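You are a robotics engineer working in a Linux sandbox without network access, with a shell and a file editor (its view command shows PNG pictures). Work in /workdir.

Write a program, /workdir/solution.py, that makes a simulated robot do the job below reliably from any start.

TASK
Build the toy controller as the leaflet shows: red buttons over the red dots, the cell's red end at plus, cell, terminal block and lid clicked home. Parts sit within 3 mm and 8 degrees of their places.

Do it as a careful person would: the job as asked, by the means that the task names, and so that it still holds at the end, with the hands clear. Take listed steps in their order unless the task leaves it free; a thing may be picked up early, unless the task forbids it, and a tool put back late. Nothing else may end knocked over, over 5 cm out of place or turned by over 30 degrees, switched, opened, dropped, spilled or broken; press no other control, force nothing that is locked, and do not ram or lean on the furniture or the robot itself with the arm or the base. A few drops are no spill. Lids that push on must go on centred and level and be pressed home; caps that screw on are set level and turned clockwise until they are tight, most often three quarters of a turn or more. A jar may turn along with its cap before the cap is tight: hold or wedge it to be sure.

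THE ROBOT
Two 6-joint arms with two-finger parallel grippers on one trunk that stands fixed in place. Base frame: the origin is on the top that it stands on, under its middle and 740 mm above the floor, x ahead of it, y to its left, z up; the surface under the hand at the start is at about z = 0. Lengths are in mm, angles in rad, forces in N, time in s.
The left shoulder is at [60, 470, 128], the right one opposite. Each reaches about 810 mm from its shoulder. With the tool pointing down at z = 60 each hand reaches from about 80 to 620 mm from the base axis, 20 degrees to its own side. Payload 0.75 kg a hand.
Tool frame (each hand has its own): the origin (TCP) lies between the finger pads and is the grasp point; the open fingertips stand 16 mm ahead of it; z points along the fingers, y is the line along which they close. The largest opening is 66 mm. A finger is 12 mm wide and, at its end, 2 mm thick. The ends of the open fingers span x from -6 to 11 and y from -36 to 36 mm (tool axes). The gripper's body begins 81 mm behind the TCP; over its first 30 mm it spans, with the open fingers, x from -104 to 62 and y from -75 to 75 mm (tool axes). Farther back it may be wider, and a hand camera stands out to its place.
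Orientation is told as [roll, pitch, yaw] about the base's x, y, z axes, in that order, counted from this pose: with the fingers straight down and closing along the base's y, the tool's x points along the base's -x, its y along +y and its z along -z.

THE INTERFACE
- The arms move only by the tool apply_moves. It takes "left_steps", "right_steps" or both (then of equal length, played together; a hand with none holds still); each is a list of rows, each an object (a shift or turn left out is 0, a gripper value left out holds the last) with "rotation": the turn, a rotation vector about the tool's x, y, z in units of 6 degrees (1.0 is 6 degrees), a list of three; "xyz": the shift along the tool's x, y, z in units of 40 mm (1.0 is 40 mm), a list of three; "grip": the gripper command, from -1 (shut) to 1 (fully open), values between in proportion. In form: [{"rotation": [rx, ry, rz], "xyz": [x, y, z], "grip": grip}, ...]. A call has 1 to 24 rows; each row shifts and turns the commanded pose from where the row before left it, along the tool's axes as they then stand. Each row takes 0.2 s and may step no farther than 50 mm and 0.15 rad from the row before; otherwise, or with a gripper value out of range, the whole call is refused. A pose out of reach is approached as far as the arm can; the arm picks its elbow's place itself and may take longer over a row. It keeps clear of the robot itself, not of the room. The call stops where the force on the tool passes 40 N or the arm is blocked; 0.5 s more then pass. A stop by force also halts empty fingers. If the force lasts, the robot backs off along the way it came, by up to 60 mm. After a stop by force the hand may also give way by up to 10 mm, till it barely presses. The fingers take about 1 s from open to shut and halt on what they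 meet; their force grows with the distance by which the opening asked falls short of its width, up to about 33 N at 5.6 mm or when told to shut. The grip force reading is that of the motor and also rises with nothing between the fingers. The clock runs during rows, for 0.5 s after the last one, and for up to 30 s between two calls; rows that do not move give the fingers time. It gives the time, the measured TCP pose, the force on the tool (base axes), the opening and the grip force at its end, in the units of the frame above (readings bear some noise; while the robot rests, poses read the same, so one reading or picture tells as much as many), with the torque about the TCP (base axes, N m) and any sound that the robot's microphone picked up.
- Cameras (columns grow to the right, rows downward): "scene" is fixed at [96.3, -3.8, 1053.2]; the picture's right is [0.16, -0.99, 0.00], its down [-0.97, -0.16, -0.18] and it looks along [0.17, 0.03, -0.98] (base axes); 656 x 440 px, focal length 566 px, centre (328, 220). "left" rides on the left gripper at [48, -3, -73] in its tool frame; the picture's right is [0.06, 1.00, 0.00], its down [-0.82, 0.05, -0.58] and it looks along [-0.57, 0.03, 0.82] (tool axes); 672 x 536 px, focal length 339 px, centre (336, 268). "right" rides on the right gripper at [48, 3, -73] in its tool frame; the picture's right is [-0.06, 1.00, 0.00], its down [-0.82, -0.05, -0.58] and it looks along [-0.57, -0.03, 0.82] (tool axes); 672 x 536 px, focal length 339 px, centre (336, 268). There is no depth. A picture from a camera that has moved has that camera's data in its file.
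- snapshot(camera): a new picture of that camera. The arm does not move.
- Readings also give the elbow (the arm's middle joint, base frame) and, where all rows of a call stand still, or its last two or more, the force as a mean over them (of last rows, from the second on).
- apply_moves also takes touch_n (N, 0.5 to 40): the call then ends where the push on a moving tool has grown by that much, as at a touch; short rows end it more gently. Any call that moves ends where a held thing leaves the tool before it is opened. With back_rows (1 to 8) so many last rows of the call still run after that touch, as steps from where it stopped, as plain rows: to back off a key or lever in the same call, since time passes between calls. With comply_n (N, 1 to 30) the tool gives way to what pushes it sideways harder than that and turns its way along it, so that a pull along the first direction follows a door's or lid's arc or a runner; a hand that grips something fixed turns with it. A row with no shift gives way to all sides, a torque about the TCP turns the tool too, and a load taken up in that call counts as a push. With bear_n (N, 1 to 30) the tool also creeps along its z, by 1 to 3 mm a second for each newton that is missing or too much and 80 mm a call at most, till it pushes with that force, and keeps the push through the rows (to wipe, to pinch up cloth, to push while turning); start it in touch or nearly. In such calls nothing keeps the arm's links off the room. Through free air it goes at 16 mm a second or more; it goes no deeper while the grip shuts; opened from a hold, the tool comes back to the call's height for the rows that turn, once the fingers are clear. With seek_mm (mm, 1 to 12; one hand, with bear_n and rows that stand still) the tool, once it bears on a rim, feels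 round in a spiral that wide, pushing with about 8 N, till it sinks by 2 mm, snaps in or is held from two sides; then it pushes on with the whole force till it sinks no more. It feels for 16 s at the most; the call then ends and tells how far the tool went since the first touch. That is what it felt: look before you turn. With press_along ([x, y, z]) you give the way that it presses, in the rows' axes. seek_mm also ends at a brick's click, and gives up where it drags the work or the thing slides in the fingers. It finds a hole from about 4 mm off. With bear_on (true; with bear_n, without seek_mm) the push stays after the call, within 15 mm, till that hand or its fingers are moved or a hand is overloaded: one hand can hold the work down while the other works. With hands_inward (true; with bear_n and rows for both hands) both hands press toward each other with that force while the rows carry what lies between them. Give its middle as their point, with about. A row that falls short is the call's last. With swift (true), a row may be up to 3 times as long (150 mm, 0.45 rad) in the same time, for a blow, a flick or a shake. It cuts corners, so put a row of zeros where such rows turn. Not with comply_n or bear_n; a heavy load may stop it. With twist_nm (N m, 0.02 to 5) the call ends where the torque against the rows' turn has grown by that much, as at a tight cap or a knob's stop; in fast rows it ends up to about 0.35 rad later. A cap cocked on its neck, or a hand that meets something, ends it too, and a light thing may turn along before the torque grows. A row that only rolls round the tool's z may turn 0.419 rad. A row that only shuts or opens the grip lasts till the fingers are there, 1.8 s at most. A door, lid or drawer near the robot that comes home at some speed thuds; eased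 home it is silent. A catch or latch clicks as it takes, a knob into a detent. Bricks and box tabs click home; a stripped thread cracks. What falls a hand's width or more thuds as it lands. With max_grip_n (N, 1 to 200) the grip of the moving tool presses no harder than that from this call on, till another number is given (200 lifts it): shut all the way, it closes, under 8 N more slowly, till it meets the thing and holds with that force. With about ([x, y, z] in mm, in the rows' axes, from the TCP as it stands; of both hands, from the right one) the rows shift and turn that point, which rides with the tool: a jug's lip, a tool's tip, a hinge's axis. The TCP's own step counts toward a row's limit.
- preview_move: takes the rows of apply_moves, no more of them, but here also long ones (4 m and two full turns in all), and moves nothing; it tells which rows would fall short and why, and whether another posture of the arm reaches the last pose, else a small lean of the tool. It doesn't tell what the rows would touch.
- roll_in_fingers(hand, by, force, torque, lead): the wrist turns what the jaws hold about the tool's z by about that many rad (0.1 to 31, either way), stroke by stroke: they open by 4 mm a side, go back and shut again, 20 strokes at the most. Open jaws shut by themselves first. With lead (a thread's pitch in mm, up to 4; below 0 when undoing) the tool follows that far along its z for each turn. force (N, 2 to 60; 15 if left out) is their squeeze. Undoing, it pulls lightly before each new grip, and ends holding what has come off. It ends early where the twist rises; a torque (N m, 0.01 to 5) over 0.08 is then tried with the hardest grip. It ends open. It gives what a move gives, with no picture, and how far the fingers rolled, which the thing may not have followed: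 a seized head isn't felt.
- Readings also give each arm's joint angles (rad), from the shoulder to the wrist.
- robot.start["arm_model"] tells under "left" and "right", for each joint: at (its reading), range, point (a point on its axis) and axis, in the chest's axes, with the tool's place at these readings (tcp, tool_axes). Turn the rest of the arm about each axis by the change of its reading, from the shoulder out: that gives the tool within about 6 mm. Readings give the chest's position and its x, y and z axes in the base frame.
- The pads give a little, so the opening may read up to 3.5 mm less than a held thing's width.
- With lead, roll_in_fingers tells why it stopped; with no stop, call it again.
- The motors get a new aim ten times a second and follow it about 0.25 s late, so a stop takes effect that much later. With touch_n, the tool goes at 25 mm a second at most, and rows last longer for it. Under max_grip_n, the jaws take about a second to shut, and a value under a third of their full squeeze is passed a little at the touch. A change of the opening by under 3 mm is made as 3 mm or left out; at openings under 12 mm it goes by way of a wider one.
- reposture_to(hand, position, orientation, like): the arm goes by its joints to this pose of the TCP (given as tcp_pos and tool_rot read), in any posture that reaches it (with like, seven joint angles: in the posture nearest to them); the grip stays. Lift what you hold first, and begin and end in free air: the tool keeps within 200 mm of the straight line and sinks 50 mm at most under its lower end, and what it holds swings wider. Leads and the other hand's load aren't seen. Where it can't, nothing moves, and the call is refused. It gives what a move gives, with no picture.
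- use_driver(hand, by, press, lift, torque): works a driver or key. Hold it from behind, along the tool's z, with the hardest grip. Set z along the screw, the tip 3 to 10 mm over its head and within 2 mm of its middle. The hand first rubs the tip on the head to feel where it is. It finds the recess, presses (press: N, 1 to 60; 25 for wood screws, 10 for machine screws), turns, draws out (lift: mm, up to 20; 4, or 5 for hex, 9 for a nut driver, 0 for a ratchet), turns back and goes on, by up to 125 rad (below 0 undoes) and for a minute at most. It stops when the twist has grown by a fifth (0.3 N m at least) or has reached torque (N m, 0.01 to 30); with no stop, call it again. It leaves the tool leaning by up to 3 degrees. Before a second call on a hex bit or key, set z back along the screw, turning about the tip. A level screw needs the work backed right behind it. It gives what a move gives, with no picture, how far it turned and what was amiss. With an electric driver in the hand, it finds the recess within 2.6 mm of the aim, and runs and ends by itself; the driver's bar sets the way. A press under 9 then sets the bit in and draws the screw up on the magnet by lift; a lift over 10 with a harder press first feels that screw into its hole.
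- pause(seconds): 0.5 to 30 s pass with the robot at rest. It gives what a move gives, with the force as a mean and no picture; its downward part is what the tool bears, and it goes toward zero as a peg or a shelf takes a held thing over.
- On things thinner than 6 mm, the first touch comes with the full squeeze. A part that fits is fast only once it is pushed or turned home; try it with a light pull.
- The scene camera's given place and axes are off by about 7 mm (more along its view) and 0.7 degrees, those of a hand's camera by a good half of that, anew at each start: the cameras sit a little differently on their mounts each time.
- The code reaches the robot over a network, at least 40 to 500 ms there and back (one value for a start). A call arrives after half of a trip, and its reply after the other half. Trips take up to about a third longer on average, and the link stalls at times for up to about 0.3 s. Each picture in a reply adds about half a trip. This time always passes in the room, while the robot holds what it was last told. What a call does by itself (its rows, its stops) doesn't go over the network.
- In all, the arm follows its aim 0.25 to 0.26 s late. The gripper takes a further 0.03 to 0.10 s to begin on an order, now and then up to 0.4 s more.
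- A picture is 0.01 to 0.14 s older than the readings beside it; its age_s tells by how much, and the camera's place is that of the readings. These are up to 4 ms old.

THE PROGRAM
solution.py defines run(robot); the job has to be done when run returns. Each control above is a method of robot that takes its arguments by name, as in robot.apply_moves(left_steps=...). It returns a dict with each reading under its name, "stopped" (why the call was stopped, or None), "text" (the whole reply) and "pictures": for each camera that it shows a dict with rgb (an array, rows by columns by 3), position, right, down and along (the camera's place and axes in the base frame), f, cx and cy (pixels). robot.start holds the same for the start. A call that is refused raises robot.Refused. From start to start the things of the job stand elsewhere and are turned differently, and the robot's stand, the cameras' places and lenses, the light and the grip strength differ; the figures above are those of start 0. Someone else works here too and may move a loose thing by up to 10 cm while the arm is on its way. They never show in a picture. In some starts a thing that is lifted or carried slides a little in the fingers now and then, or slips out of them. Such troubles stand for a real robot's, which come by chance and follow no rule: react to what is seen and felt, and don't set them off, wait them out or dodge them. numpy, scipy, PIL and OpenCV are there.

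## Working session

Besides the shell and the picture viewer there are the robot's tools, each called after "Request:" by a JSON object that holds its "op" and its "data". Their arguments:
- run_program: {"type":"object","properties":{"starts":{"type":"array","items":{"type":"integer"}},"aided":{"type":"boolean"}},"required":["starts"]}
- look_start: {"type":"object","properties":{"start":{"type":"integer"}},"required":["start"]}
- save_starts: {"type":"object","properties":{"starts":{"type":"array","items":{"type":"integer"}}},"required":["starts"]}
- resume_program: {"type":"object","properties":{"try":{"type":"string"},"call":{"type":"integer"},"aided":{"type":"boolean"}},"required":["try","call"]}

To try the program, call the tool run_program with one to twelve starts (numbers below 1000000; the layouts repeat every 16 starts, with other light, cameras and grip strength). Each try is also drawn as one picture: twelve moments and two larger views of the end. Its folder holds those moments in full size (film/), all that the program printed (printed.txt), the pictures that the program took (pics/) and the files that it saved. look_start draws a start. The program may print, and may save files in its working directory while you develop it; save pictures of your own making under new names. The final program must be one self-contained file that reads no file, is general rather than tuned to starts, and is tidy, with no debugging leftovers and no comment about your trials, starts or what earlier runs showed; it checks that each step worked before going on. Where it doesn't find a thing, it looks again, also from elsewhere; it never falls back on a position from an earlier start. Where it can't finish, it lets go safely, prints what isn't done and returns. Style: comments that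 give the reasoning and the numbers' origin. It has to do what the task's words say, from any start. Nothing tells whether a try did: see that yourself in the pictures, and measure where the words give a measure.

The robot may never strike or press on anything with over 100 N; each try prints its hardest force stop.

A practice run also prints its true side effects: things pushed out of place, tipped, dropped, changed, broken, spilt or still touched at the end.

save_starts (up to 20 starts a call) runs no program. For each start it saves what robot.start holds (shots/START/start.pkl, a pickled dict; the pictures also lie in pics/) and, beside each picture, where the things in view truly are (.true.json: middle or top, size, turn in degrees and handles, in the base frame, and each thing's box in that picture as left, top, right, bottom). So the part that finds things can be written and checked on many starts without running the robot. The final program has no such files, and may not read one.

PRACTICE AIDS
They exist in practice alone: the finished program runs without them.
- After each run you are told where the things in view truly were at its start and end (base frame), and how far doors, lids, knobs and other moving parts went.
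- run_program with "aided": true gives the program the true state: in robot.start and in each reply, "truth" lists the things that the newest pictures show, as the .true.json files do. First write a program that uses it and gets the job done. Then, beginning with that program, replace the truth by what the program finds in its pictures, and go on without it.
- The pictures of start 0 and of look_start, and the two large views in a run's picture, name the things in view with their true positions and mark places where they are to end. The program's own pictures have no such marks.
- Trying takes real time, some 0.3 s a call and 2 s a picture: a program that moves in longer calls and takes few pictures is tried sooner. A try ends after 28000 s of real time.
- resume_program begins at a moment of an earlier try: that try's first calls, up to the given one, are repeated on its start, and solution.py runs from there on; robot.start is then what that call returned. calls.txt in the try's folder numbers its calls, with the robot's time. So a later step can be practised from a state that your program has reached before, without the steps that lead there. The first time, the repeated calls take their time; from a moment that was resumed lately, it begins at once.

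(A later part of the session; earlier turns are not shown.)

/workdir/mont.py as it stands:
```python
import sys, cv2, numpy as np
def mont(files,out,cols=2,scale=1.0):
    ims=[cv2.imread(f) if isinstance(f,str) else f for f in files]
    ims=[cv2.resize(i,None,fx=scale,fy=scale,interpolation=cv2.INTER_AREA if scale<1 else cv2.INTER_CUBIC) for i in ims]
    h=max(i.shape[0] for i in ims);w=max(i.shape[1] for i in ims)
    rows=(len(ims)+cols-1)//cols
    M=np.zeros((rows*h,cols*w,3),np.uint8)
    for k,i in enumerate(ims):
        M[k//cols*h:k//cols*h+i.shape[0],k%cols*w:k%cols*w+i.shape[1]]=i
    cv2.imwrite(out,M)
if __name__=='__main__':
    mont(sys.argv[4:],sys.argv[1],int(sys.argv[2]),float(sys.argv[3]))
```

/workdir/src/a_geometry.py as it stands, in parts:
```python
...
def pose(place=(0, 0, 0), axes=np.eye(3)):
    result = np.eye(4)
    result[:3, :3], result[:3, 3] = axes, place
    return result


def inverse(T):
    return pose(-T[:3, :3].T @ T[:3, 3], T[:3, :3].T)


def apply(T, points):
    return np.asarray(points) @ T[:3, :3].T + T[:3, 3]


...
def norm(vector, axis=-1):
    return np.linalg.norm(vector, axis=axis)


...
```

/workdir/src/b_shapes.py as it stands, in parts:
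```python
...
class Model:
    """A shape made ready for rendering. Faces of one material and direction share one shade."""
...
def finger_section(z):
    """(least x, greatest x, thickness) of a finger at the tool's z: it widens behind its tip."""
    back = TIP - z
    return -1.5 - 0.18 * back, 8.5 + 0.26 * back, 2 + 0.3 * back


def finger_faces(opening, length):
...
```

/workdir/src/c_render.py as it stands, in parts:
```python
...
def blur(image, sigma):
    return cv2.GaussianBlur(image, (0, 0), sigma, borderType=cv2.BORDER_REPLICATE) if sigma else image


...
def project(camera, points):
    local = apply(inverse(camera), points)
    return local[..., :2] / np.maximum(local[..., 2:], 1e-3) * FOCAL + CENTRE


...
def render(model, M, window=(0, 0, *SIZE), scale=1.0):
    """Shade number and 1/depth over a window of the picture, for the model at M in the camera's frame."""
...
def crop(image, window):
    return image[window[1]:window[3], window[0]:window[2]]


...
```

View /workdir/start0/pics/000_scene.png

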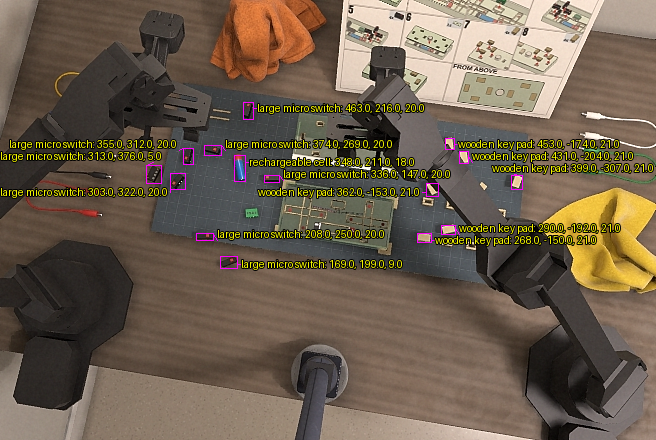

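View /workdir/start0/pics/000_right.png

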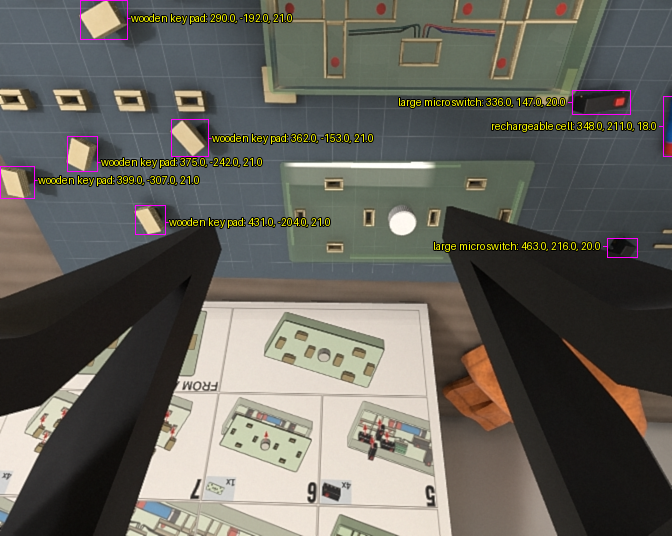

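```bash
cd /workdir; ls shots/3 shots/3/pics; python3 -c "
import json,glob
for f in sorted(glob.glob('shots/3/pics/*scene*true.json')):
    d=json.load(open(f)); print(f); print(json.dumps(d)[:3000])
"; cat runs/005_start0/printed.txt | tail -20; ls runs runs/005_start0; cat base_x.py | head -40; cat ortho.py
```

```text
shots/3:
pics
start.pkl

shots/3/pics:
000_left.json
000_left.png
000_left.true.json
000_right.json
000_right.png
000_right.true.json
000_scene.json
000_scene.png
000_scene.true.json
shots/3/pics/000_scene.true.json
{"time_s": 0.0, "things": [{"name": "large micro switch", "centre": [189.0, 220.0, 9.0], "size": [28.0, 10.0, 19.0], "yaw": -65.0, "tilt": 0, "foot_top_z": [0.0, 19.0], "box": [205, 129, 221, 140]}, {"name": "large micro switch", "centre": [220.0, 168.0, 20.0], "size": [28.0, 10.0, 19.0], "yaw": 97.0, "tilt": 0, "foot_top_z": [11.0, 30.0], "box": [233, 134, 247, 148]}, {"name": "large micro switch", "centre": [151.0, 83.0, 9.0], "size": [28.0, 10.0, 19.0], "yaw": 163.0, "tilt": 0, "foot_top_z": [0.0, 19.0], "box": [235, 189, 251, 200]}, {"name": "large micro switch", "centre": [220.0, 275.0, 9.0], "size": [28.0, 10.0, 19.0], "yaw": -60.0, "tilt": 0, "foot_top_z": [0.0, 19.0], "box": [199, 101, 215, 111]}, {"name": "large micro switch", "centre": [325.0, 113.0, 20.0], "size": [28.0, 10.0, 19.0], "yaw": -105.0, "tilt": 0, "foot_top_z": [11.0, 30.0], "box": [291, 118, 301, 134]}, {"name": "large micro switch", "centre": [390.0, 152.0, 20.0], "size": [28.0, 10.0, 19.0], "yaw": -53.0, "tilt": 0, "foot_top_z": [11.0, 30.0]}, {"name": "large micro switch", "centre": [487.0, 46.0, 20.0], "size": [28.0, 10.0, 19.0], "yaw": -118.0, "tilt": 0, "foot_top_z": [11.0, 30.0], "box": [372, 90, 381, 106]}, {"name": "large micro switch", "centre": [486.0, 209.0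, 20.0], "size": [28.0, 10.0, 19.0], "yaw": 75.0, "tilt": 0, "foot_top_z": [11.0, 30.0]}, {"name": "wooden key pad", "centre": [268.0, -250.0, 21.0], "size": [22.0, 13.0, 20.0], "yaw": -90.0, "tilt": 0, "foot_top_z": [11.0, 31.0], "box": [395, 269, 408, 282]}, {"name": "wooden key pad", "centre": [472.0, -247.0, 21.0], "size": [22.0, 13.0, 20.0], "yaw": 28.0, "tilt": 0, "foot_top_z": [11.0, 31.0], "box": [469, 197, 479, 210]}, {"name": "wooden key pad", "centre": [465.0, -333.0, 21.0], "size": [22.0, 13.0, 20.0], "yaw": 21.0, "tilt": 0, "foot_top_z": [11.0, 31.0], "box": [498, 231, 509, 244]}, {"name": "wooden key pad", "centre": [434.0, -395.0, 21.0], "size": [22.0, 13.0, 20.0], "yaw": -114.0, "tilt": 0, "foot_top_z": [11.0, 31.0], "box": [510, 265, 521, 278]}, {"name": "wooden key pad", "centre": [316.0, -305.0, 21.0], "size": [22.0, 13.0, 20.0], "yaw": -144.0, "tilt": 0, "foot_top_z": [11.0, 31.0]}, {"name": "wooden key pad", "centre": [455.0, -288.0, 21.0], "size": [22.0, 13.0, 20.0], "yaw": 124.0, "tilt": 0, "foot_top_z": [11.0, 31.0], "box": [476, 220, 490, 229]}, {"name": "wooden key pad", "centre": [376.0, -332.0, 21.0], "size": [22.0, 13.0, 20.0], "yaw": -116.0, "tilt": 0, "foot_top_z": [11.0, 31.0], "box": [466, 262, 477, 275]}, {"name": "wooden key pad", "centre": [349.0, -409.0, 21.0], "size": [22.0, 13.0, 20.0], "yaw": 127.0, "tilt": 0, "foot_top_z": [11.0, 31.0], "box": [483, 303, 497, 312]}]}
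left_tool_rot: [0.012, 0.016, -0.002]
left_ft_force: [-1.4, 1.7, -1.2]
left_ft_torque: [-0.06, -0.08, 0.0]
left_opening: 66.0
left_grasp_force: 0.0
left_joint angles: [0.658, -0.07, 0.0, 1.477, 0.0, 1.758, 0.654]
left_elbow: [89.8, 447.0, 430.7]
right_tcp_pos: [299.9, -419.1, 156.3]
right_tool_rot: [-0.003, 0.018, 0.004]
right_ft_force: [4.6, 1.6, 1.7]
right_ft_torque: [-0.01, 0.06, -0.08]
right_opening: 66.0
right_grasp_force: 0.1
right_joint angles: [0.209, -0.332, 0.0, 2.155, 0.0, 1.337, 0.204]
right_elbow: [19.0, -479.1, 431.1]
chest position: [0.0, -0.1, 128.1]
chest axes: [[1.0, 0.0, 0.0], [0.0, 1.0, 0.0], [0.0, 0.0, 1.0]]
skip (295, 10, 15) -90 20
skip (455, 0, 15) 45 -10
213.69120240211487
runs:
002_start1
003_start0
004_start0
005_start0

runs/005_start0:
calls.txt
film
film.png
log.pkl
pics
printed.txt
solution.py
import numpy as np, pickle
from scipy.spatial.transform import Rotation as Rot
R0=np.diag([-1.,1.,-1.])
def rpy2R(r): return Rot.from_euler('xyz',r).as_matrix()@R0
def pose(rep,h): return np.array(rep[h+'_tcp_pos'],float), rpy2R(rep[h+'_tool_rot'])
def rows_to(p0,Ra,p1,Rb,step=40,grip=None,nmin=1):
    rv=Rot.from_matrix(Ra.T@Rb).as_rotvec()
    n=int(max(nmin,np.ceil(np.linalg.norm(p1-p0)/step),np.ceil(np.linalg.norm(rv)/0.14)))
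    rows=[];R=Ra.copy()
    for i in range(n):
        d=R.T@((p1-p0)/n)
        r={'xyz':(d/40).tolist(),'rotation':(rv/n/np.radians(6)).tolist()}
        if grip is not None: r['grip']=grip
        rows.append(r); R=R@Rot.from_rotvec(rv/n).as_matrix()
    return rows
class A:
    def __init__(s,robot):
        s.r=robot; s.rep=robot.start
        s.cmd={h:pose(s.rep,h) for h in('left','right')}
    def go(s,h,p,rpy,step=40,grip=None,**k):
        p=np.array(p,float);R=rpy2R(np.radians(rpy))
        rows=rows_to(*s.cmd[h],p,R,step,grip)
        for i in range(0,len(rows),24):
            s.rep=s.r.apply_moves(**{h+'_steps':rows[i:i+24]},**k)
        s.cmd[h]=(p,R)
        print(h,p,rpy,'->',s.rep[h+'_tcp_pos'],np.degrees(s.rep[h+'_tool_rot']).round(1),s.rep[h+'_ft_force'],s.rep['stopped'],s.rep['t'],list(s.rep.get('pictures',{})))
        return s.rep
from grid import *
from mont import mont
def ortho(v,O,xr,yr,z,s=10,step=5):
    """picture on the plane z of frame O; columns = O's x, rows = -O's y"""
    X,Y=np.meshgrid(np.arange(xr[0]*s,xr[1]*s)/s,-np.arange(-yr[1]*s,-yr[0]*s)/s)
    P=np.c_[X.ravel(),Y.ravel(),np.full(X.size,z)]@O[:3,:3].T+O[:3,3];u=(proj(v['C'],P)-.5).astype(np.float32).reshape(*X.shape,2)
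    im=cv2.remap(v['rgb'][:,:,::-1],u[...,0],u[...,1],cv2.INTER_CUBIC)
    im=np.clip(im*(235/np.percentile(im,99)),0,255).astype(np.uint8)
    for x in range(int(np.ceil(xr[0]/step))*step,xr[1],step):
        for y in range(int(np.ceil(yr[0]/step))*step,yr[1],step): cv2.circle(im,(int((x-xr[0])*s),int((yr[1]-y)*s)),1,(255,0,255),-1)
        if x%10==0: cv2.putText(im,str(x),(int((x-xr[0])*s)-8,12),0,.45,(0,255,255),1)
    for y in range(int(np.ceil(yr[0]/10))*10,yr[1],10): cv2.putText(im,str(y),(0,int((yr[1]-y)*s)+4),0,.45,(0,255,255),1)
    return im
B=T_(Rz(-np.pi/2),[280.2,20.2,0])
```

```bash
cd /workdir; python3 -c "
from mont import mont
mont([f'shots/{i}/pics/000_scene.png' for i in range(16)],'v/a.png',4,.72)"; ls shots/0/pics
```

```text
000_left.json
000_left.png
000_left.true.json
000_right.json
000_right.png
000_right.true.json
000_scene.json
000_scene.png
000_scene.true.json
```

View /workdir/v/a.png

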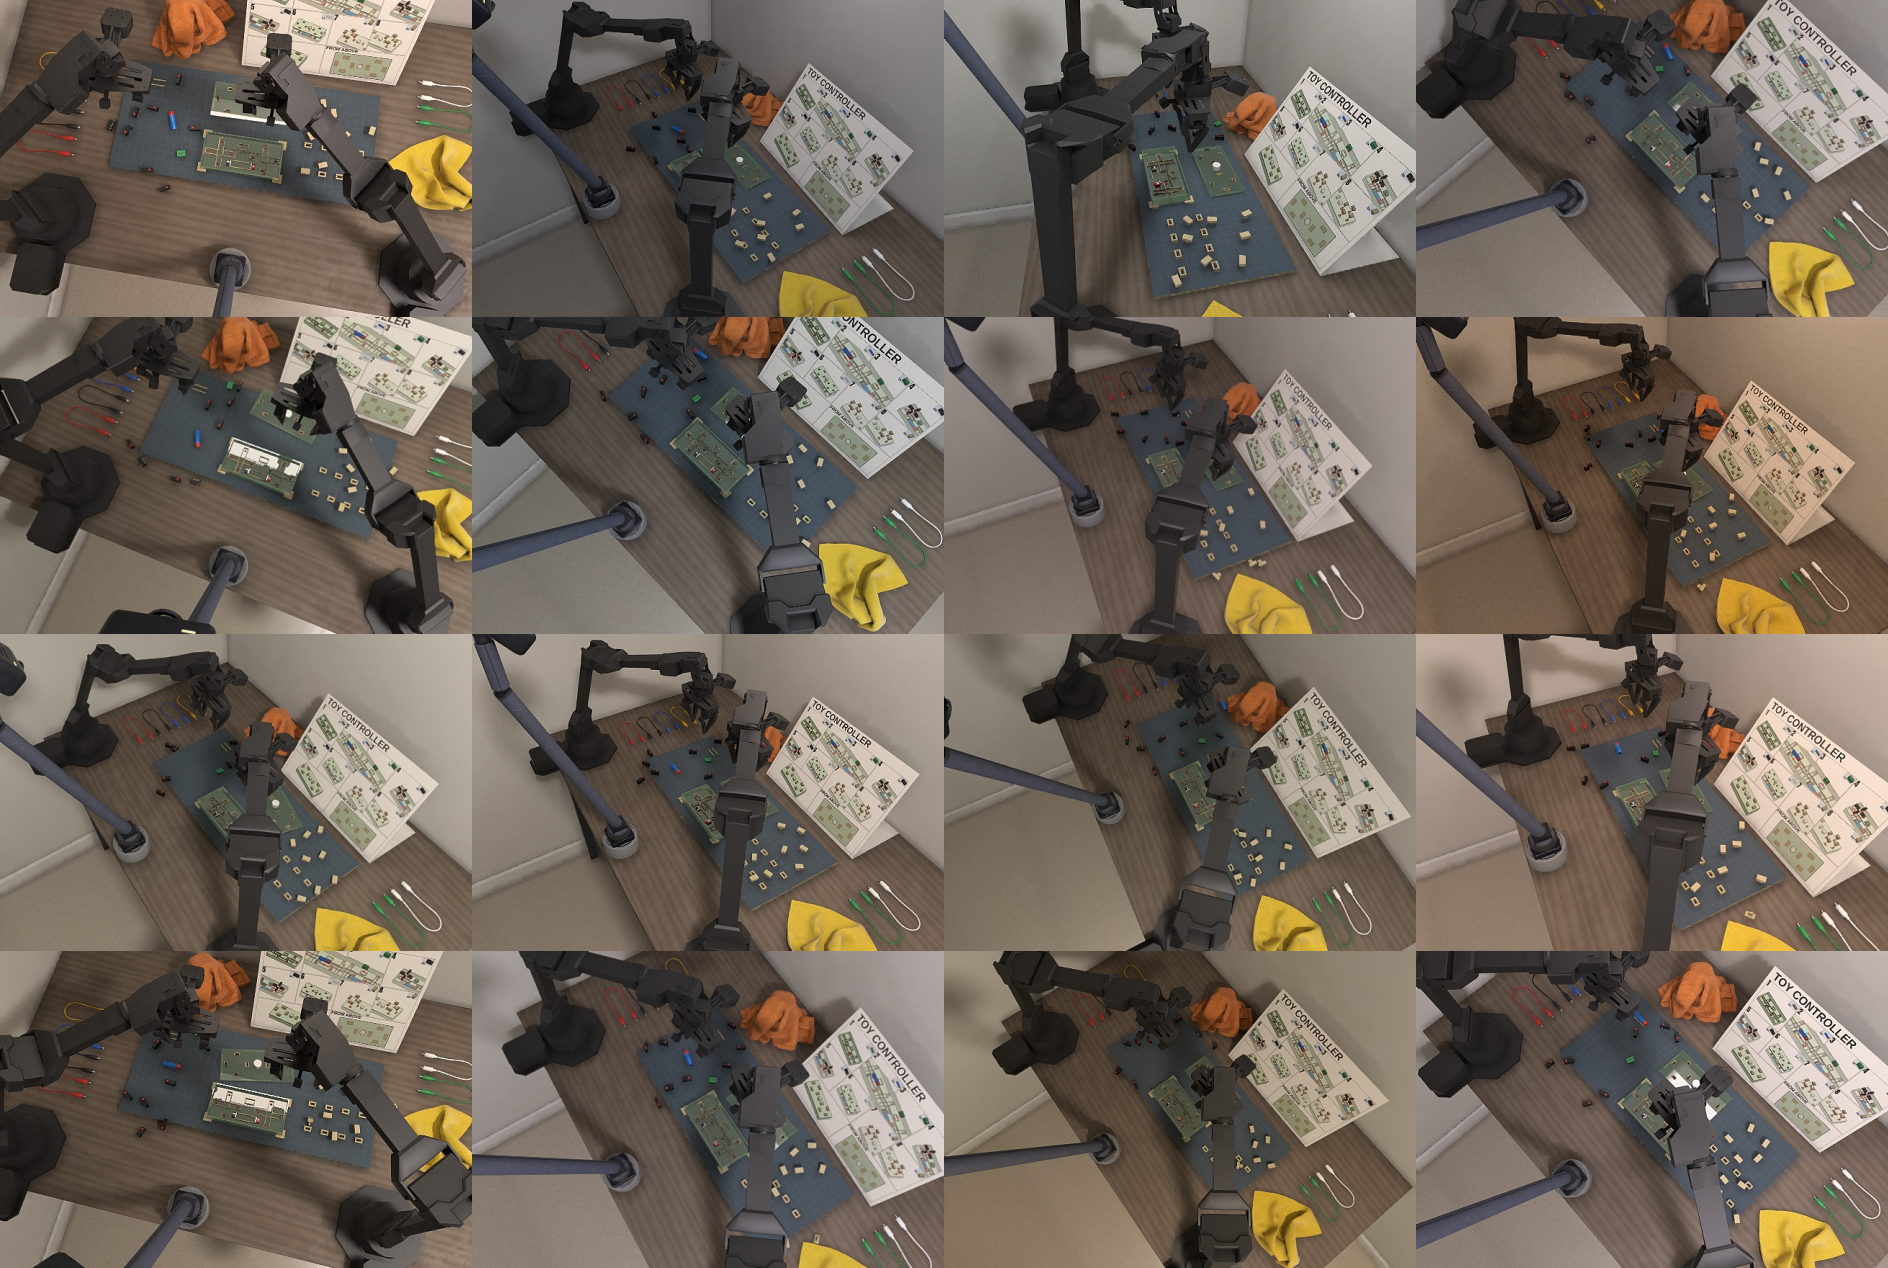

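```bash
cd /workdir; python3 t3.py 2>&1 | tail -8; cat t4.py | head -60; python3 - <<'E'
import pickle,numpy as np
np.set_printoptions(suppress=True,linewidth=200,precision=2)
for i in range(16):
    s=pickle.load(open(f'/workdir/shots/{i}/start.pkl','rb'))
    print(i,np.array(s['left_tcp_pos']),np.array(s['left_tool_rot']),np.array(s['right_tcp_pos']),np.array(s['right_tool_rot']),s['chest position'],s['chest axes'], s['pictures']['left']['f'], s['pictures']['right']['f'])
print(s.keys()); print(s['text'][:3000])
E
```

```text
right off [1.98 1.62 2.71 2.19 2.23 1.58]
    [  0.11   4.78  -4.56   9.52  22.54 -51.63] [ 0. -0. -0. -0. -0.  0.] [ 0.  0.  0. -0. -0. -0.] [-0.  0.  0.  0. -0. -0.] [ 2.63 -0.08  3.16]
right off+he [2.19 0.92 1.54 0.43 0.39 0.62]
    [  0.03  -1.69  -1.33   8.92  26.32 -51.12] [0. 0. 0. 0. 0. 0.] [ 0.  0. -0. -0. -0. -0.] [-0.49  3.58 -0.38  1.74 -4.01  0.22] [1.06 2.38 3.91]
right off+he+grav [2.02 1.07 1.49 0.42 0.39 0.61]
    [  0.06  -3.71  -4.01   8.92  26.04 -51.18] [-0.    0.12  1.22  1.65 -0.95 -0.  ] [ 0.  0. -0. -0. -0. -0.] [-0.57  3.55 -0.4   1.74 -4.09  0.29] [0.99 2.58 4.13]
right all [1.53 1.13 1.17 0.25 0.29 0.34]
    [ -0.27  -6.74  -4.76   2.68  27.43 -51.08] [0.   0.27 1.09 0.55 2.22 0.  ] [ 3.18  6.12  0.   -0.   -0.   -0.5 ] [-0.47  2.73 -0.9   1.6  -4.06  0.2 ] [-0.44  2.1   5.05]
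from t3 import *
from mont import mont
A=[e for e in pickle.load(open(f'runs/005_start0/log.pkl','rb')) if e['pic'] is not None]
A+=[e for e in pickle.load(open(f'runs/004_start0/log.pkl','rb')) if e['pic'] is not None][24:26]
PX={'left':np.r_[-0.1,-0.03,7.4,63.12,5.31,6.53,0,0.36,0.87,-3.09,-2.05,0,2.25,-6.19,0,0,0,-0.13,-3.53,-3.82,-1.77,-1.52,-1.5,2.31,-19.62,-8.21,3.27],
'right':np.r_[-0.27,-6.74,-4.76,2.68,27.43,-51.08,0,0.27,1.09,0.55,2.22,0,3.18,6.12,0,0,0,-0.5,-0.47,2.73,-0.9,1.6,-4.06,0.2,-0.44,2.1,5.05]}
V=[]
for e in A:
    h=e['h'];q=(ik(h,pose(e['rep'],h))+joints(e['rep'],h))/2;x=PX[h]
    M=T_(Rz(x[24]*1e-3),[x[25],x[26],0])@model(h,q,grav(h,q),x)
    o=gridfit(e['pic']['rgb'],M);good=False
    if o is not None and o[1]>500:
        G=o[0];G[:2,3]+=np.round((M[:2,3]-G[:2,3])/20)*20
        if np.linalg.norm(G[:3,3]-M[:3,3])<2.5: M=G;good=True
    V.append(dict(rgb=e['pic']['rgb'],C=M,h=h,good=good,tag=e['tag']))
pickle.dump(V,open('V0.pkl','wb'))
print([k for k,v in enumerate(V) if not v['good']])
def dots(v):
    f=v['rgb'].astype(float);m=(f[...,0]>1.7*f[...,1])&(f[...,0]>40)&(f[...,2]>.7*f[...,1])
    n,l,st,c=cv2.connectedComponentsWithStats(m.astype(np.uint8));return c[1:][st[1:,4]>30]+.5
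for h,ks in(('left',(0,1,2,3,4,6,37,38)),('right',(29,30))):
    D=[(V[k]['C'],u) for k in ks for u in dots(V[k])];P=np.array([onplane(C,u[None],14)[0] for C,u in D]);used=np.zeros(len(P),bool)
    for i in range(len(P)):
        m=np.linalg.norm(P-P[i],axis=1)<3
        if used[i] or m.sum()<2: continue
        used|=m;s=least_squares(lambda p:np.ravel([proj(D[j][0],p[None])[0]-D[j][1] for j in np.nonzero(m)[0]]),P[i],loss='soft_l1',f_scale=.5)
        print(h,s.x,m.sum(),s.fun.std().round(2))
0 [321.3 268.3 281.2] [ 0.01  0.02 -0.  ] [350.3 -31.1 219.1] [-0.02  0.01  0.01] [0.0, -0.1, 128.1] [[1.0, 0.0004, 0.0], [-0.0004, 1.0, 0.0], [0.0, 0.0, 1.0]] 339.0 339.0
1 [339.1  96.5 220.2] [ 0.02  0.01 -0.01] [ 303.3 -182.4  283.3] [-0.02  0.01  0.01] [0.1, -0.1, 128.0] [[1.0, 0.0004, 0.0], [-0.0004, 1.0, 0.0], [0.0, 0.0, 1.0]] 339.0 339.0
2 [323.9 140.3 220.9] [ 0.02  0.01 -0.01] [ 319.3 -147.7  221.5] [-0.02  0.01  0.01] [0.1, 0.0, 127.9] [[1.0, 0.0, 0.0], [0.0, 1.0, 0.0], [0.0, 0.0, 1.0]] 339.0 339.0
3 [282.1  58.3 272.8] [ 0.02  0.01 -0.01] [ 319.2 -150.5  221.4] [-0.02  0.01  0.01] [-0.0, -0.1, 127.9] [[1.0, 0.0, 0.0], [0.0, 1.0, 0.0], [0.0, 0.0, 1.0]] 339.0 339.0
4 [321.6 268.6 257.8] [0.01 0.02 0.  ] [350.  -35.3 219.3] [-0.02  0.01  0.01] [0.1, 0.1, 128.1] [[1.0, 0.0, 0.0], [0.0, 1.0, 0.0], [0.0, 0.0, 1.0]] 339.0 339.0
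5 [328.8 127.4 220.6] [ 0.02  0.01 -0.01] [ 331.7 -115.8  221.1] [-0.02  0.01  0.01] [-0.1, 0.0, 128.0] [[1.0, 0.0, 0.0], [0.0, 1.0, 0.0], [0.0, 0.0, 1.0]] 339.0 339.0
6 [322.9 141.8 221.2] [ 0.01  0.01 -0.01] [ 320.3 -146.6  221.6] [-0.02  0.01  0.01] [-0.2, -0.3, 128.0] [[1.0, 0.0, 0.0], [0.0, 1.0, 0.0], [0.0, 0.0, 1.0]] 339.0 339.0
7 [369.9 193.8 221.1] [ 0.01  0.02 -0.  ] [ 324.4 -137.6  221.4] [-0.02  0.01  0.01] [0.0, 0.1, 128.0] [[1.0, 0.0, 0.0], [0.0, 1.0, 0.0], [0.0, 0.0, 1.0]] 339.0 339.0
8 [340.4  94.2 252.2] [ 0.02  0.01 -0.01] [ 314.8 -159.4  221.6] [-0.02  0.01  0.01] [-0.2, -0.0, 127.9] [[1.0, 0.0, 0.0], [0.0, 1.0, 0.0], [0.0, 0.0, 1.0]] 339.0 339.0
9 [333.7 116.  248.3] [ 0.02  0.01 -0.  ] [ 335.  -107.8  251.8] [-0.02  0.01  0.01] [0.1, 0.0, 127.8] [[1.0, 0.0, 0.0], [0.0, 1.0, 0.0], [0.0, 0.0, 1.0]] 339.0 339.0
10 [344.8  74.7 245.6] [ 0.02  0.01 -0.01] [ 316.2 -155.6  221.2] [-0.02  0.01  0.01] [0.2, -0.0, 127.9] [[1.0, 0.0004, 0.0], [-0.0004, 1.0, 0.0], [0.0, 0.0, 1.0]] 339.0 339.0
11 [363.7 204.5 221.1] [ 0.01  0.02 -0.  ] [343.9 -70.  219.7] [-0.02  0.01  0.01] [-0.1, -0.1, 127.9] [[1.0, 0.0004, 0.0], [-0.0004, 1.0, 0.0], [0.0, 0.0, 1.0]] 339.0 339.0
12 [344.5  74.8 220.3] [ 0.02  0.01 -0.01] [ 304.5 -178.8  255.2] [-0.02  0.01  0.01] [0.0, 0.1, 128.3] [[1.0, 0.0004, 0.0], [-0.0004, 1.0, 0.0], [0.0, 0.0, 1.0]] 339.0 339.0
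13 [325.8 135.7 220.7] [ 0.02  0.01 -0.  ] [340.6 -86.3 219.8] [-0.02  0.01  0.01] [-0.1, 0.1, 128.0] [[1.0, 0.0004, 0.0], [-0.0004, 1.0, 0.0], [0.0, 0.0, 1.0]] 339.0 339.0
14 [326.7 135.2 220.7] [ 0.02  0.01 -0.  ] [ 332.  -116.4  220.8] [-0.02  0.01  0.01] [0.1, 0.0, 128.0] [[1.0, 0.0, 0.0], [0.0, 1.0, 0.0], [0.0, 0.0, 1.0]] 339.0 339.0
15 [359.  214.3 221.4] [ 0.01  0.01 -0.  ] [ 267.6 -106.3  271.7] [-0.02  0.01  0.01] [0.0, 0.0, 128.0] [[1.0, 0.0, 0.0], [0.0, 1.0, 0.0], [0.0, 0.0, 1.0]] 339.0 339.0
dict_keys(['stopped', 'text', 't', 'left_tcp_pos', 'left_tool_rot', 'left_ft_force', 'left_ft_torque', 'left_opening', 'left_grasp_force', 'left_joint angles', 'left_elbow', 'right_tcp_pos', 'right_tool_rot', 'right_ft_force', 'right_ft_torque', 'right_opening', 'right_grasp_force', 'right_joint angles', 'right_elbow', 'chest position', 'chest axes', 'pictures', 'arm_model'])
t: 0.0
left_tcp_pos: [359.0, 214.3, 221.4]
left_tool_rot: [0.014, 0.015, -0.004]
left_ft_force: [0.4, -0.1, -0.3]
left_ft_torque: [0.02, 0.03, -0.01]
left_opening: 65.9
left_grasp_force: 0.1
left_joint angles: [0.707, 0.129, 0.0, 1.431, 0.0, 1.604, 0.703]
left_elbow: [134.0, 407.1, 418.1]
right_tcp_pos: [267.6, -106.3, 271.7]
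right_tool_rot: [-0.017, 0.01, 0.009]
right_ft_force: [-0.1, -0.9, 1.2]
right_ft_torque: [-0.01, 0.0, 0.03]
right_opening: 65.9
right_grasp_force: 0.1
right_joint angles: [1.052, 0.244, 0.0, 1.103, 0.002, 1.817, 1.044]
right_elbow: [125.0, -357.0, 405.2]
chest position: [0.0, 0.0, 128.0]
chest axes: [[1.0, 0.0, 0.0], [0.0, 1.0, 0.0], [0.0, 0.0, 1.0]]
```

```bash
cd /workdir; cat > lib0.py <<'E'
import pickle,time,glob,json,sys,os
for _n in sorted(glob.glob('/workdir/src/[a-y]_*.py')): exec(compile(open(_n).read(),_n,'exec'))
from mont import mont
np.set_printoptions(suppress=True,linewidth=200,precision=2)
def outline(im,model,M,s,win,col=(0,255,0)):
    sh=render(model,M,win,s)[0];e=(sh!=np.roll(sh,1,0))|(sh!=np.roll(sh,1,1));im[e]=col;return im
def zoom(rgb,win,s,gain=None):
    c=crop(rgb,win).astype(np.float32);g=gain or 235/np.percentile(c,99)
    return cv2.resize(np.clip(c*g,0,255).astype(np.uint8)[...,::-1].copy(),None,fx=s,fy=s,interpolation=cv2.INTER_CUBIC)
E
cat > t8.py <<'E'
exec(open('lib0.py').read())
X=pickle.load(open('X.pkl','rb'))
PX={'left':np.r_[-0.13,-3.53,-3.82,-1.77,-1.52,-1.5],'right':np.r_[-0.47,2.73,-0.9,1.6,-4.06,0.2]}
ims=[]
for h in X:
    p=pickle.load(open('shots/0/start.pkl','rb'))['pictures'][h];eye=X[h]@pose(PX[h][3:],rot(PX[h][:3]*1e-3))
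    for win in((80,170,260,350),(400,170,580,350)):
        ims.append(outline(zoom(p['rgb'],win,4,2.5),Model(finger_faces(66,30)),inverse(eye),4,win))
mont(ims,'v/a.png',2,1)
E
python3 t8.py
```

```text
(no output)
```

View /workdir/v/a.png

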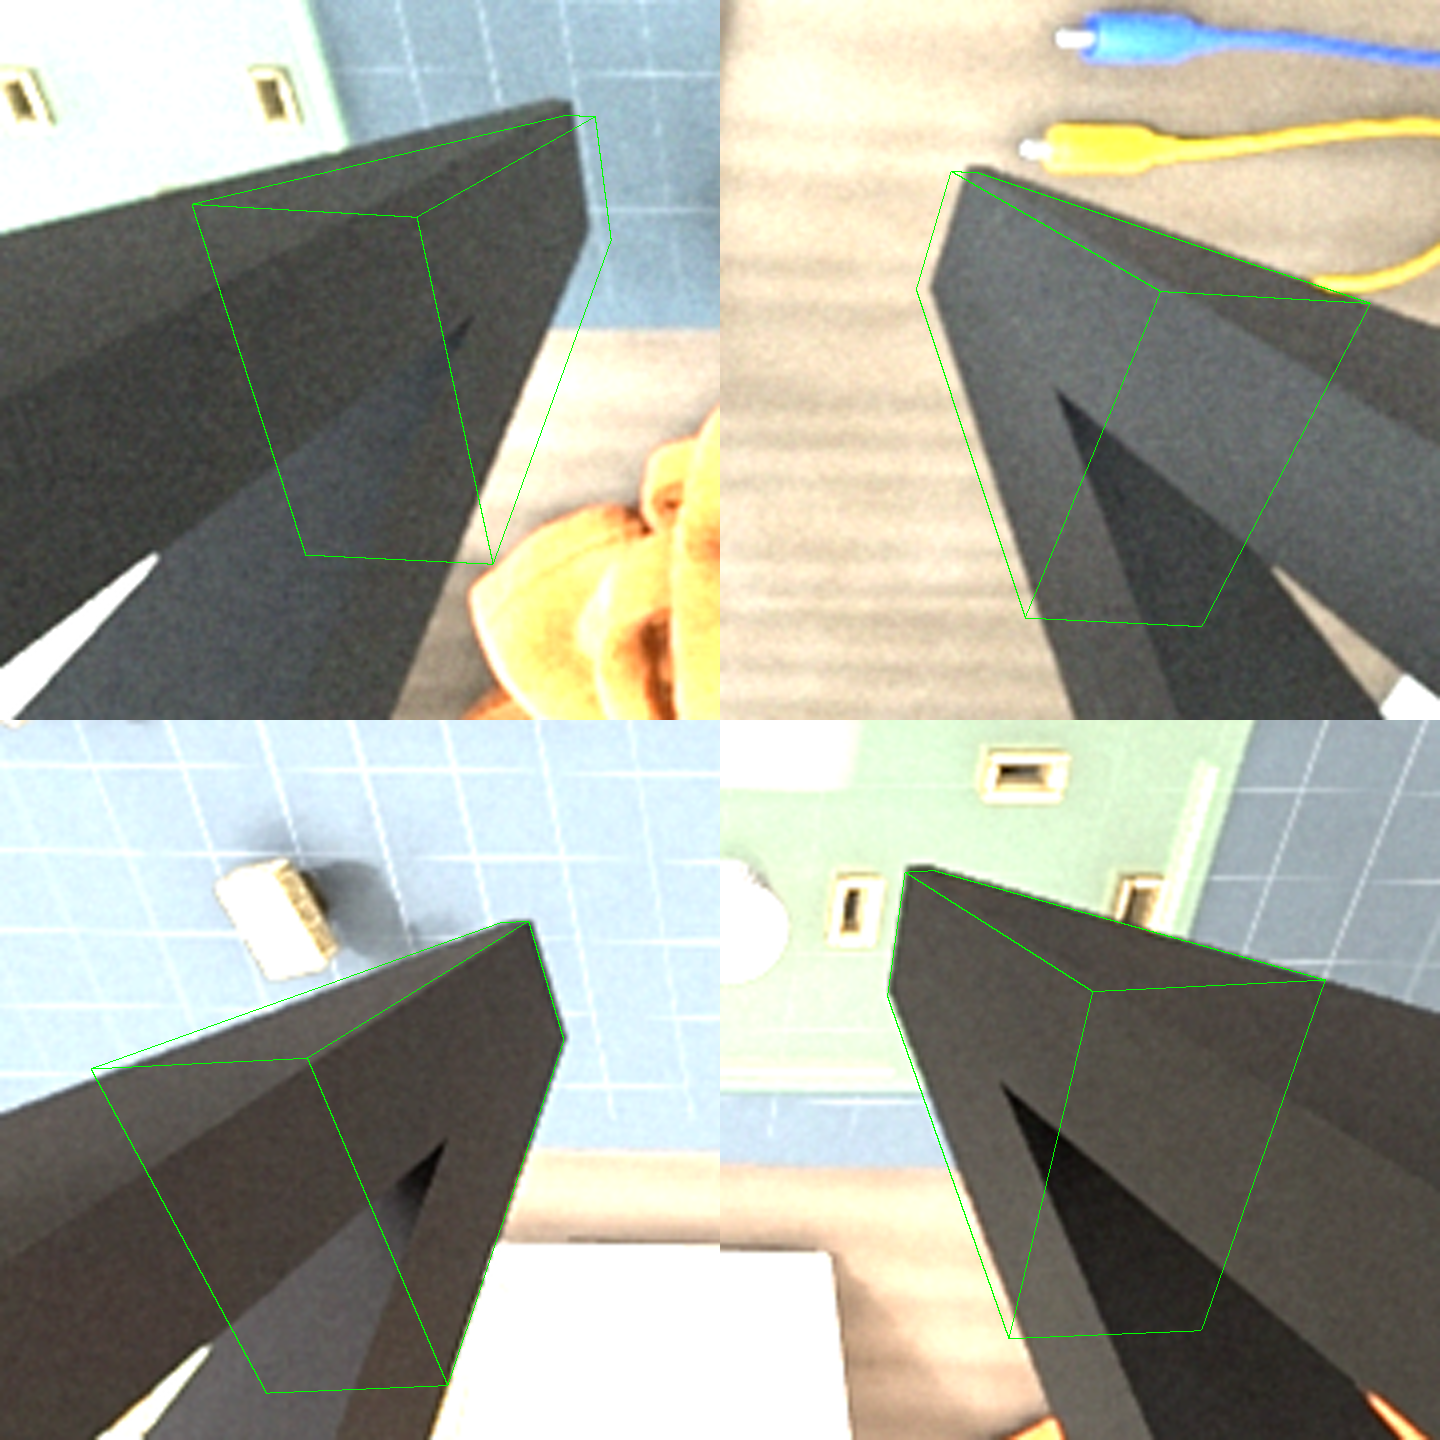

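```bash
cd /workdir; cat > t8.py <<'E'
exec(open('lib0.py').read())
X=pickle.load(open('X.pkl','rb'))
PX={'left':np.r_[-3.53,-3.82,-1.77,-1.52,-1.5,2.31],'right':np.r_[-0.47,2.73,-0.9,1.6,-4.06,0.2]}
def fingertips(rgb,eye,opening):
    """fit by edge search on three edges of each fingertip"""
    light=np.log(blur(rgb.sum(2),1.0)+12)
    pts=[];dirs=[]
    for s in(-1,1):
        def corner(z,i,t): sec=finger_section(z);return np.array([sec[i],s*(opening/2+t*sec[2]),z])
        for a,b in((corner(TIP,0,0),corner(TIP,1,0)),(corner(TIP,0,0),corner(TIP-20,0,0)),(corner(TIP,1,1),corner(TIP-20,1,1))):
            for u in np.linspace(.15,.85,8): pts.append(a+u*(b-a));dirs.append(b-a)
    pts,dirs=np.array(pts),np.array(dirs)
    def edges(shift):
        p=project(eye,pts+shift);d=project(eye,pts+shift+.01*dirs)-p;n=d[:,::-1]*[1,-1]/norm(d)[:,None]
        inner=project(eye,np.c_[0*pts[:,0]+TIP_MIDDLE,np.sign(pts[:,1])*(opening/2+2),0*pts[:,0]+TIP-10]+shift)
        return p,n*np.sign(((p-inner)*n).sum(1))[:,None]
    def samp(p): return cv2.remap(light,(p[...,0]-.5).astype(np.float32),(p[...,1]-.5).astype(np.float32),cv2.INTER_LINEAR,borderMode=cv2.BORDER_REPLICATE)
    _,n=edges(np.zeros(3));best=np.zeros(3)
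    for step,k in((.8,12),(.2,6),(.05,5)):
        S=best+step*np.array(list(itertools.product(range(-k,k+1),repeat=3)))
        p=project(eye,pts+S[:,None]);w=max(1,2*step)
        sc=np.tanh((samp(p+n*w)-samp(p-n*w))/.6).mean(1);best=S[sc.argmax()]
    return best,sc.max()
for i in range(16):
  for h in X:
    p=pickle.load(open(f'shots/{i}/start.pkl','rb'))['pictures'][h];t0=time.time()
    sh,sc=fingertips(p['rgb'].astype(np.float32),X[h],66);print(i,h,sh,round(sc,2),round(time.time()-t0,2))
    if i==0:
        eye=X[h]@pose(PX[h][3:],rot(PX[h][:3]*1e-3));print('   kinematic',apply(X[h]@inverse(eye),[3.5,0,10])-[3.5,0,10])
E
python3 t8.py
```

```text
0 left [ 0.3   1.7  -3.45] 0.5 0.11
   kinematic [ 0.5   1.86 -2.6 ]
0 right [-3.   -1.85 -2.75] 0.72 0.06
   kinematic [-3.05 -2.03 -2.48]
1 left [-0.45  4.9  -4.15] 0.64 0.05
1 right [-1.8   1.45  1.75] 0.75 0.05
2 left [-1.2  0.7  2.7] 0.59 0.06
2 right [-2.45  1.75  5.55] 0.64 0.06
3 left [-7.85  2.35  3.95] 0.59 0.06
3 right [ 2.85 -2.15 -0.5 ] 0.73 0.06
4 left [ 4.8  -1.8  -1.75] 0.66 0.06
4 right [-2.35  0.3  -1.45] 0.78 0.05
5 left [-0.25  0.6  -2.45] 0.68 0.05
5 right [-0.1  -4.1   3.55] 0.7 0.05
6 left [ 0.95  5.7  -1.4 ] 0.56 0.05
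6 right [ 1.1   5.7  -2.75] 0.73 0.05
7 left [-0.8   5.2  -5.45] 0.7 0.05
7 right [-5.95  1.15  0.1 ] 0.78 0.06
8 left [-3.65 -0.6  -4.85] 0.61 0.06
8 right [ 5.4  -0.35 -3.95] 0.62 0.06
9 left [ 2.7  5.6 -4.6] 0.57 0.06
9 right [-6.8   0.35  6.45] 0.71 0.05
10 left [-7.15 -3.85  1.75] 0.61 0.05
10 right [-4.5   1.    0.75] 0.69 0.05
11 left [ 6.7   1.2  -5.05] 0.62 0.05
11 right [-1.35  1.75 -2.45] 0.71 0.05
12 left [-2.15  4.5  -3.05] 0.65 0.05
12 right [-5.6  -0.9   1.75] 0.56 0.05
13 left [ 6.05  1.3  -6.05] 0.59 0.05
13 right [-5.45 -1.35  2.4 ] 0.67 0.05
14 left [ 0.6  -0.25 -0.05] 0.56 0.05
14 right [-0.35  0.35  2.35] 0.72 0.05
15 left [-0.75 -0.55  0.55] 0.58 0.05
15 right [ 6.1  -2.   -1.85] 0.7 0.05
```

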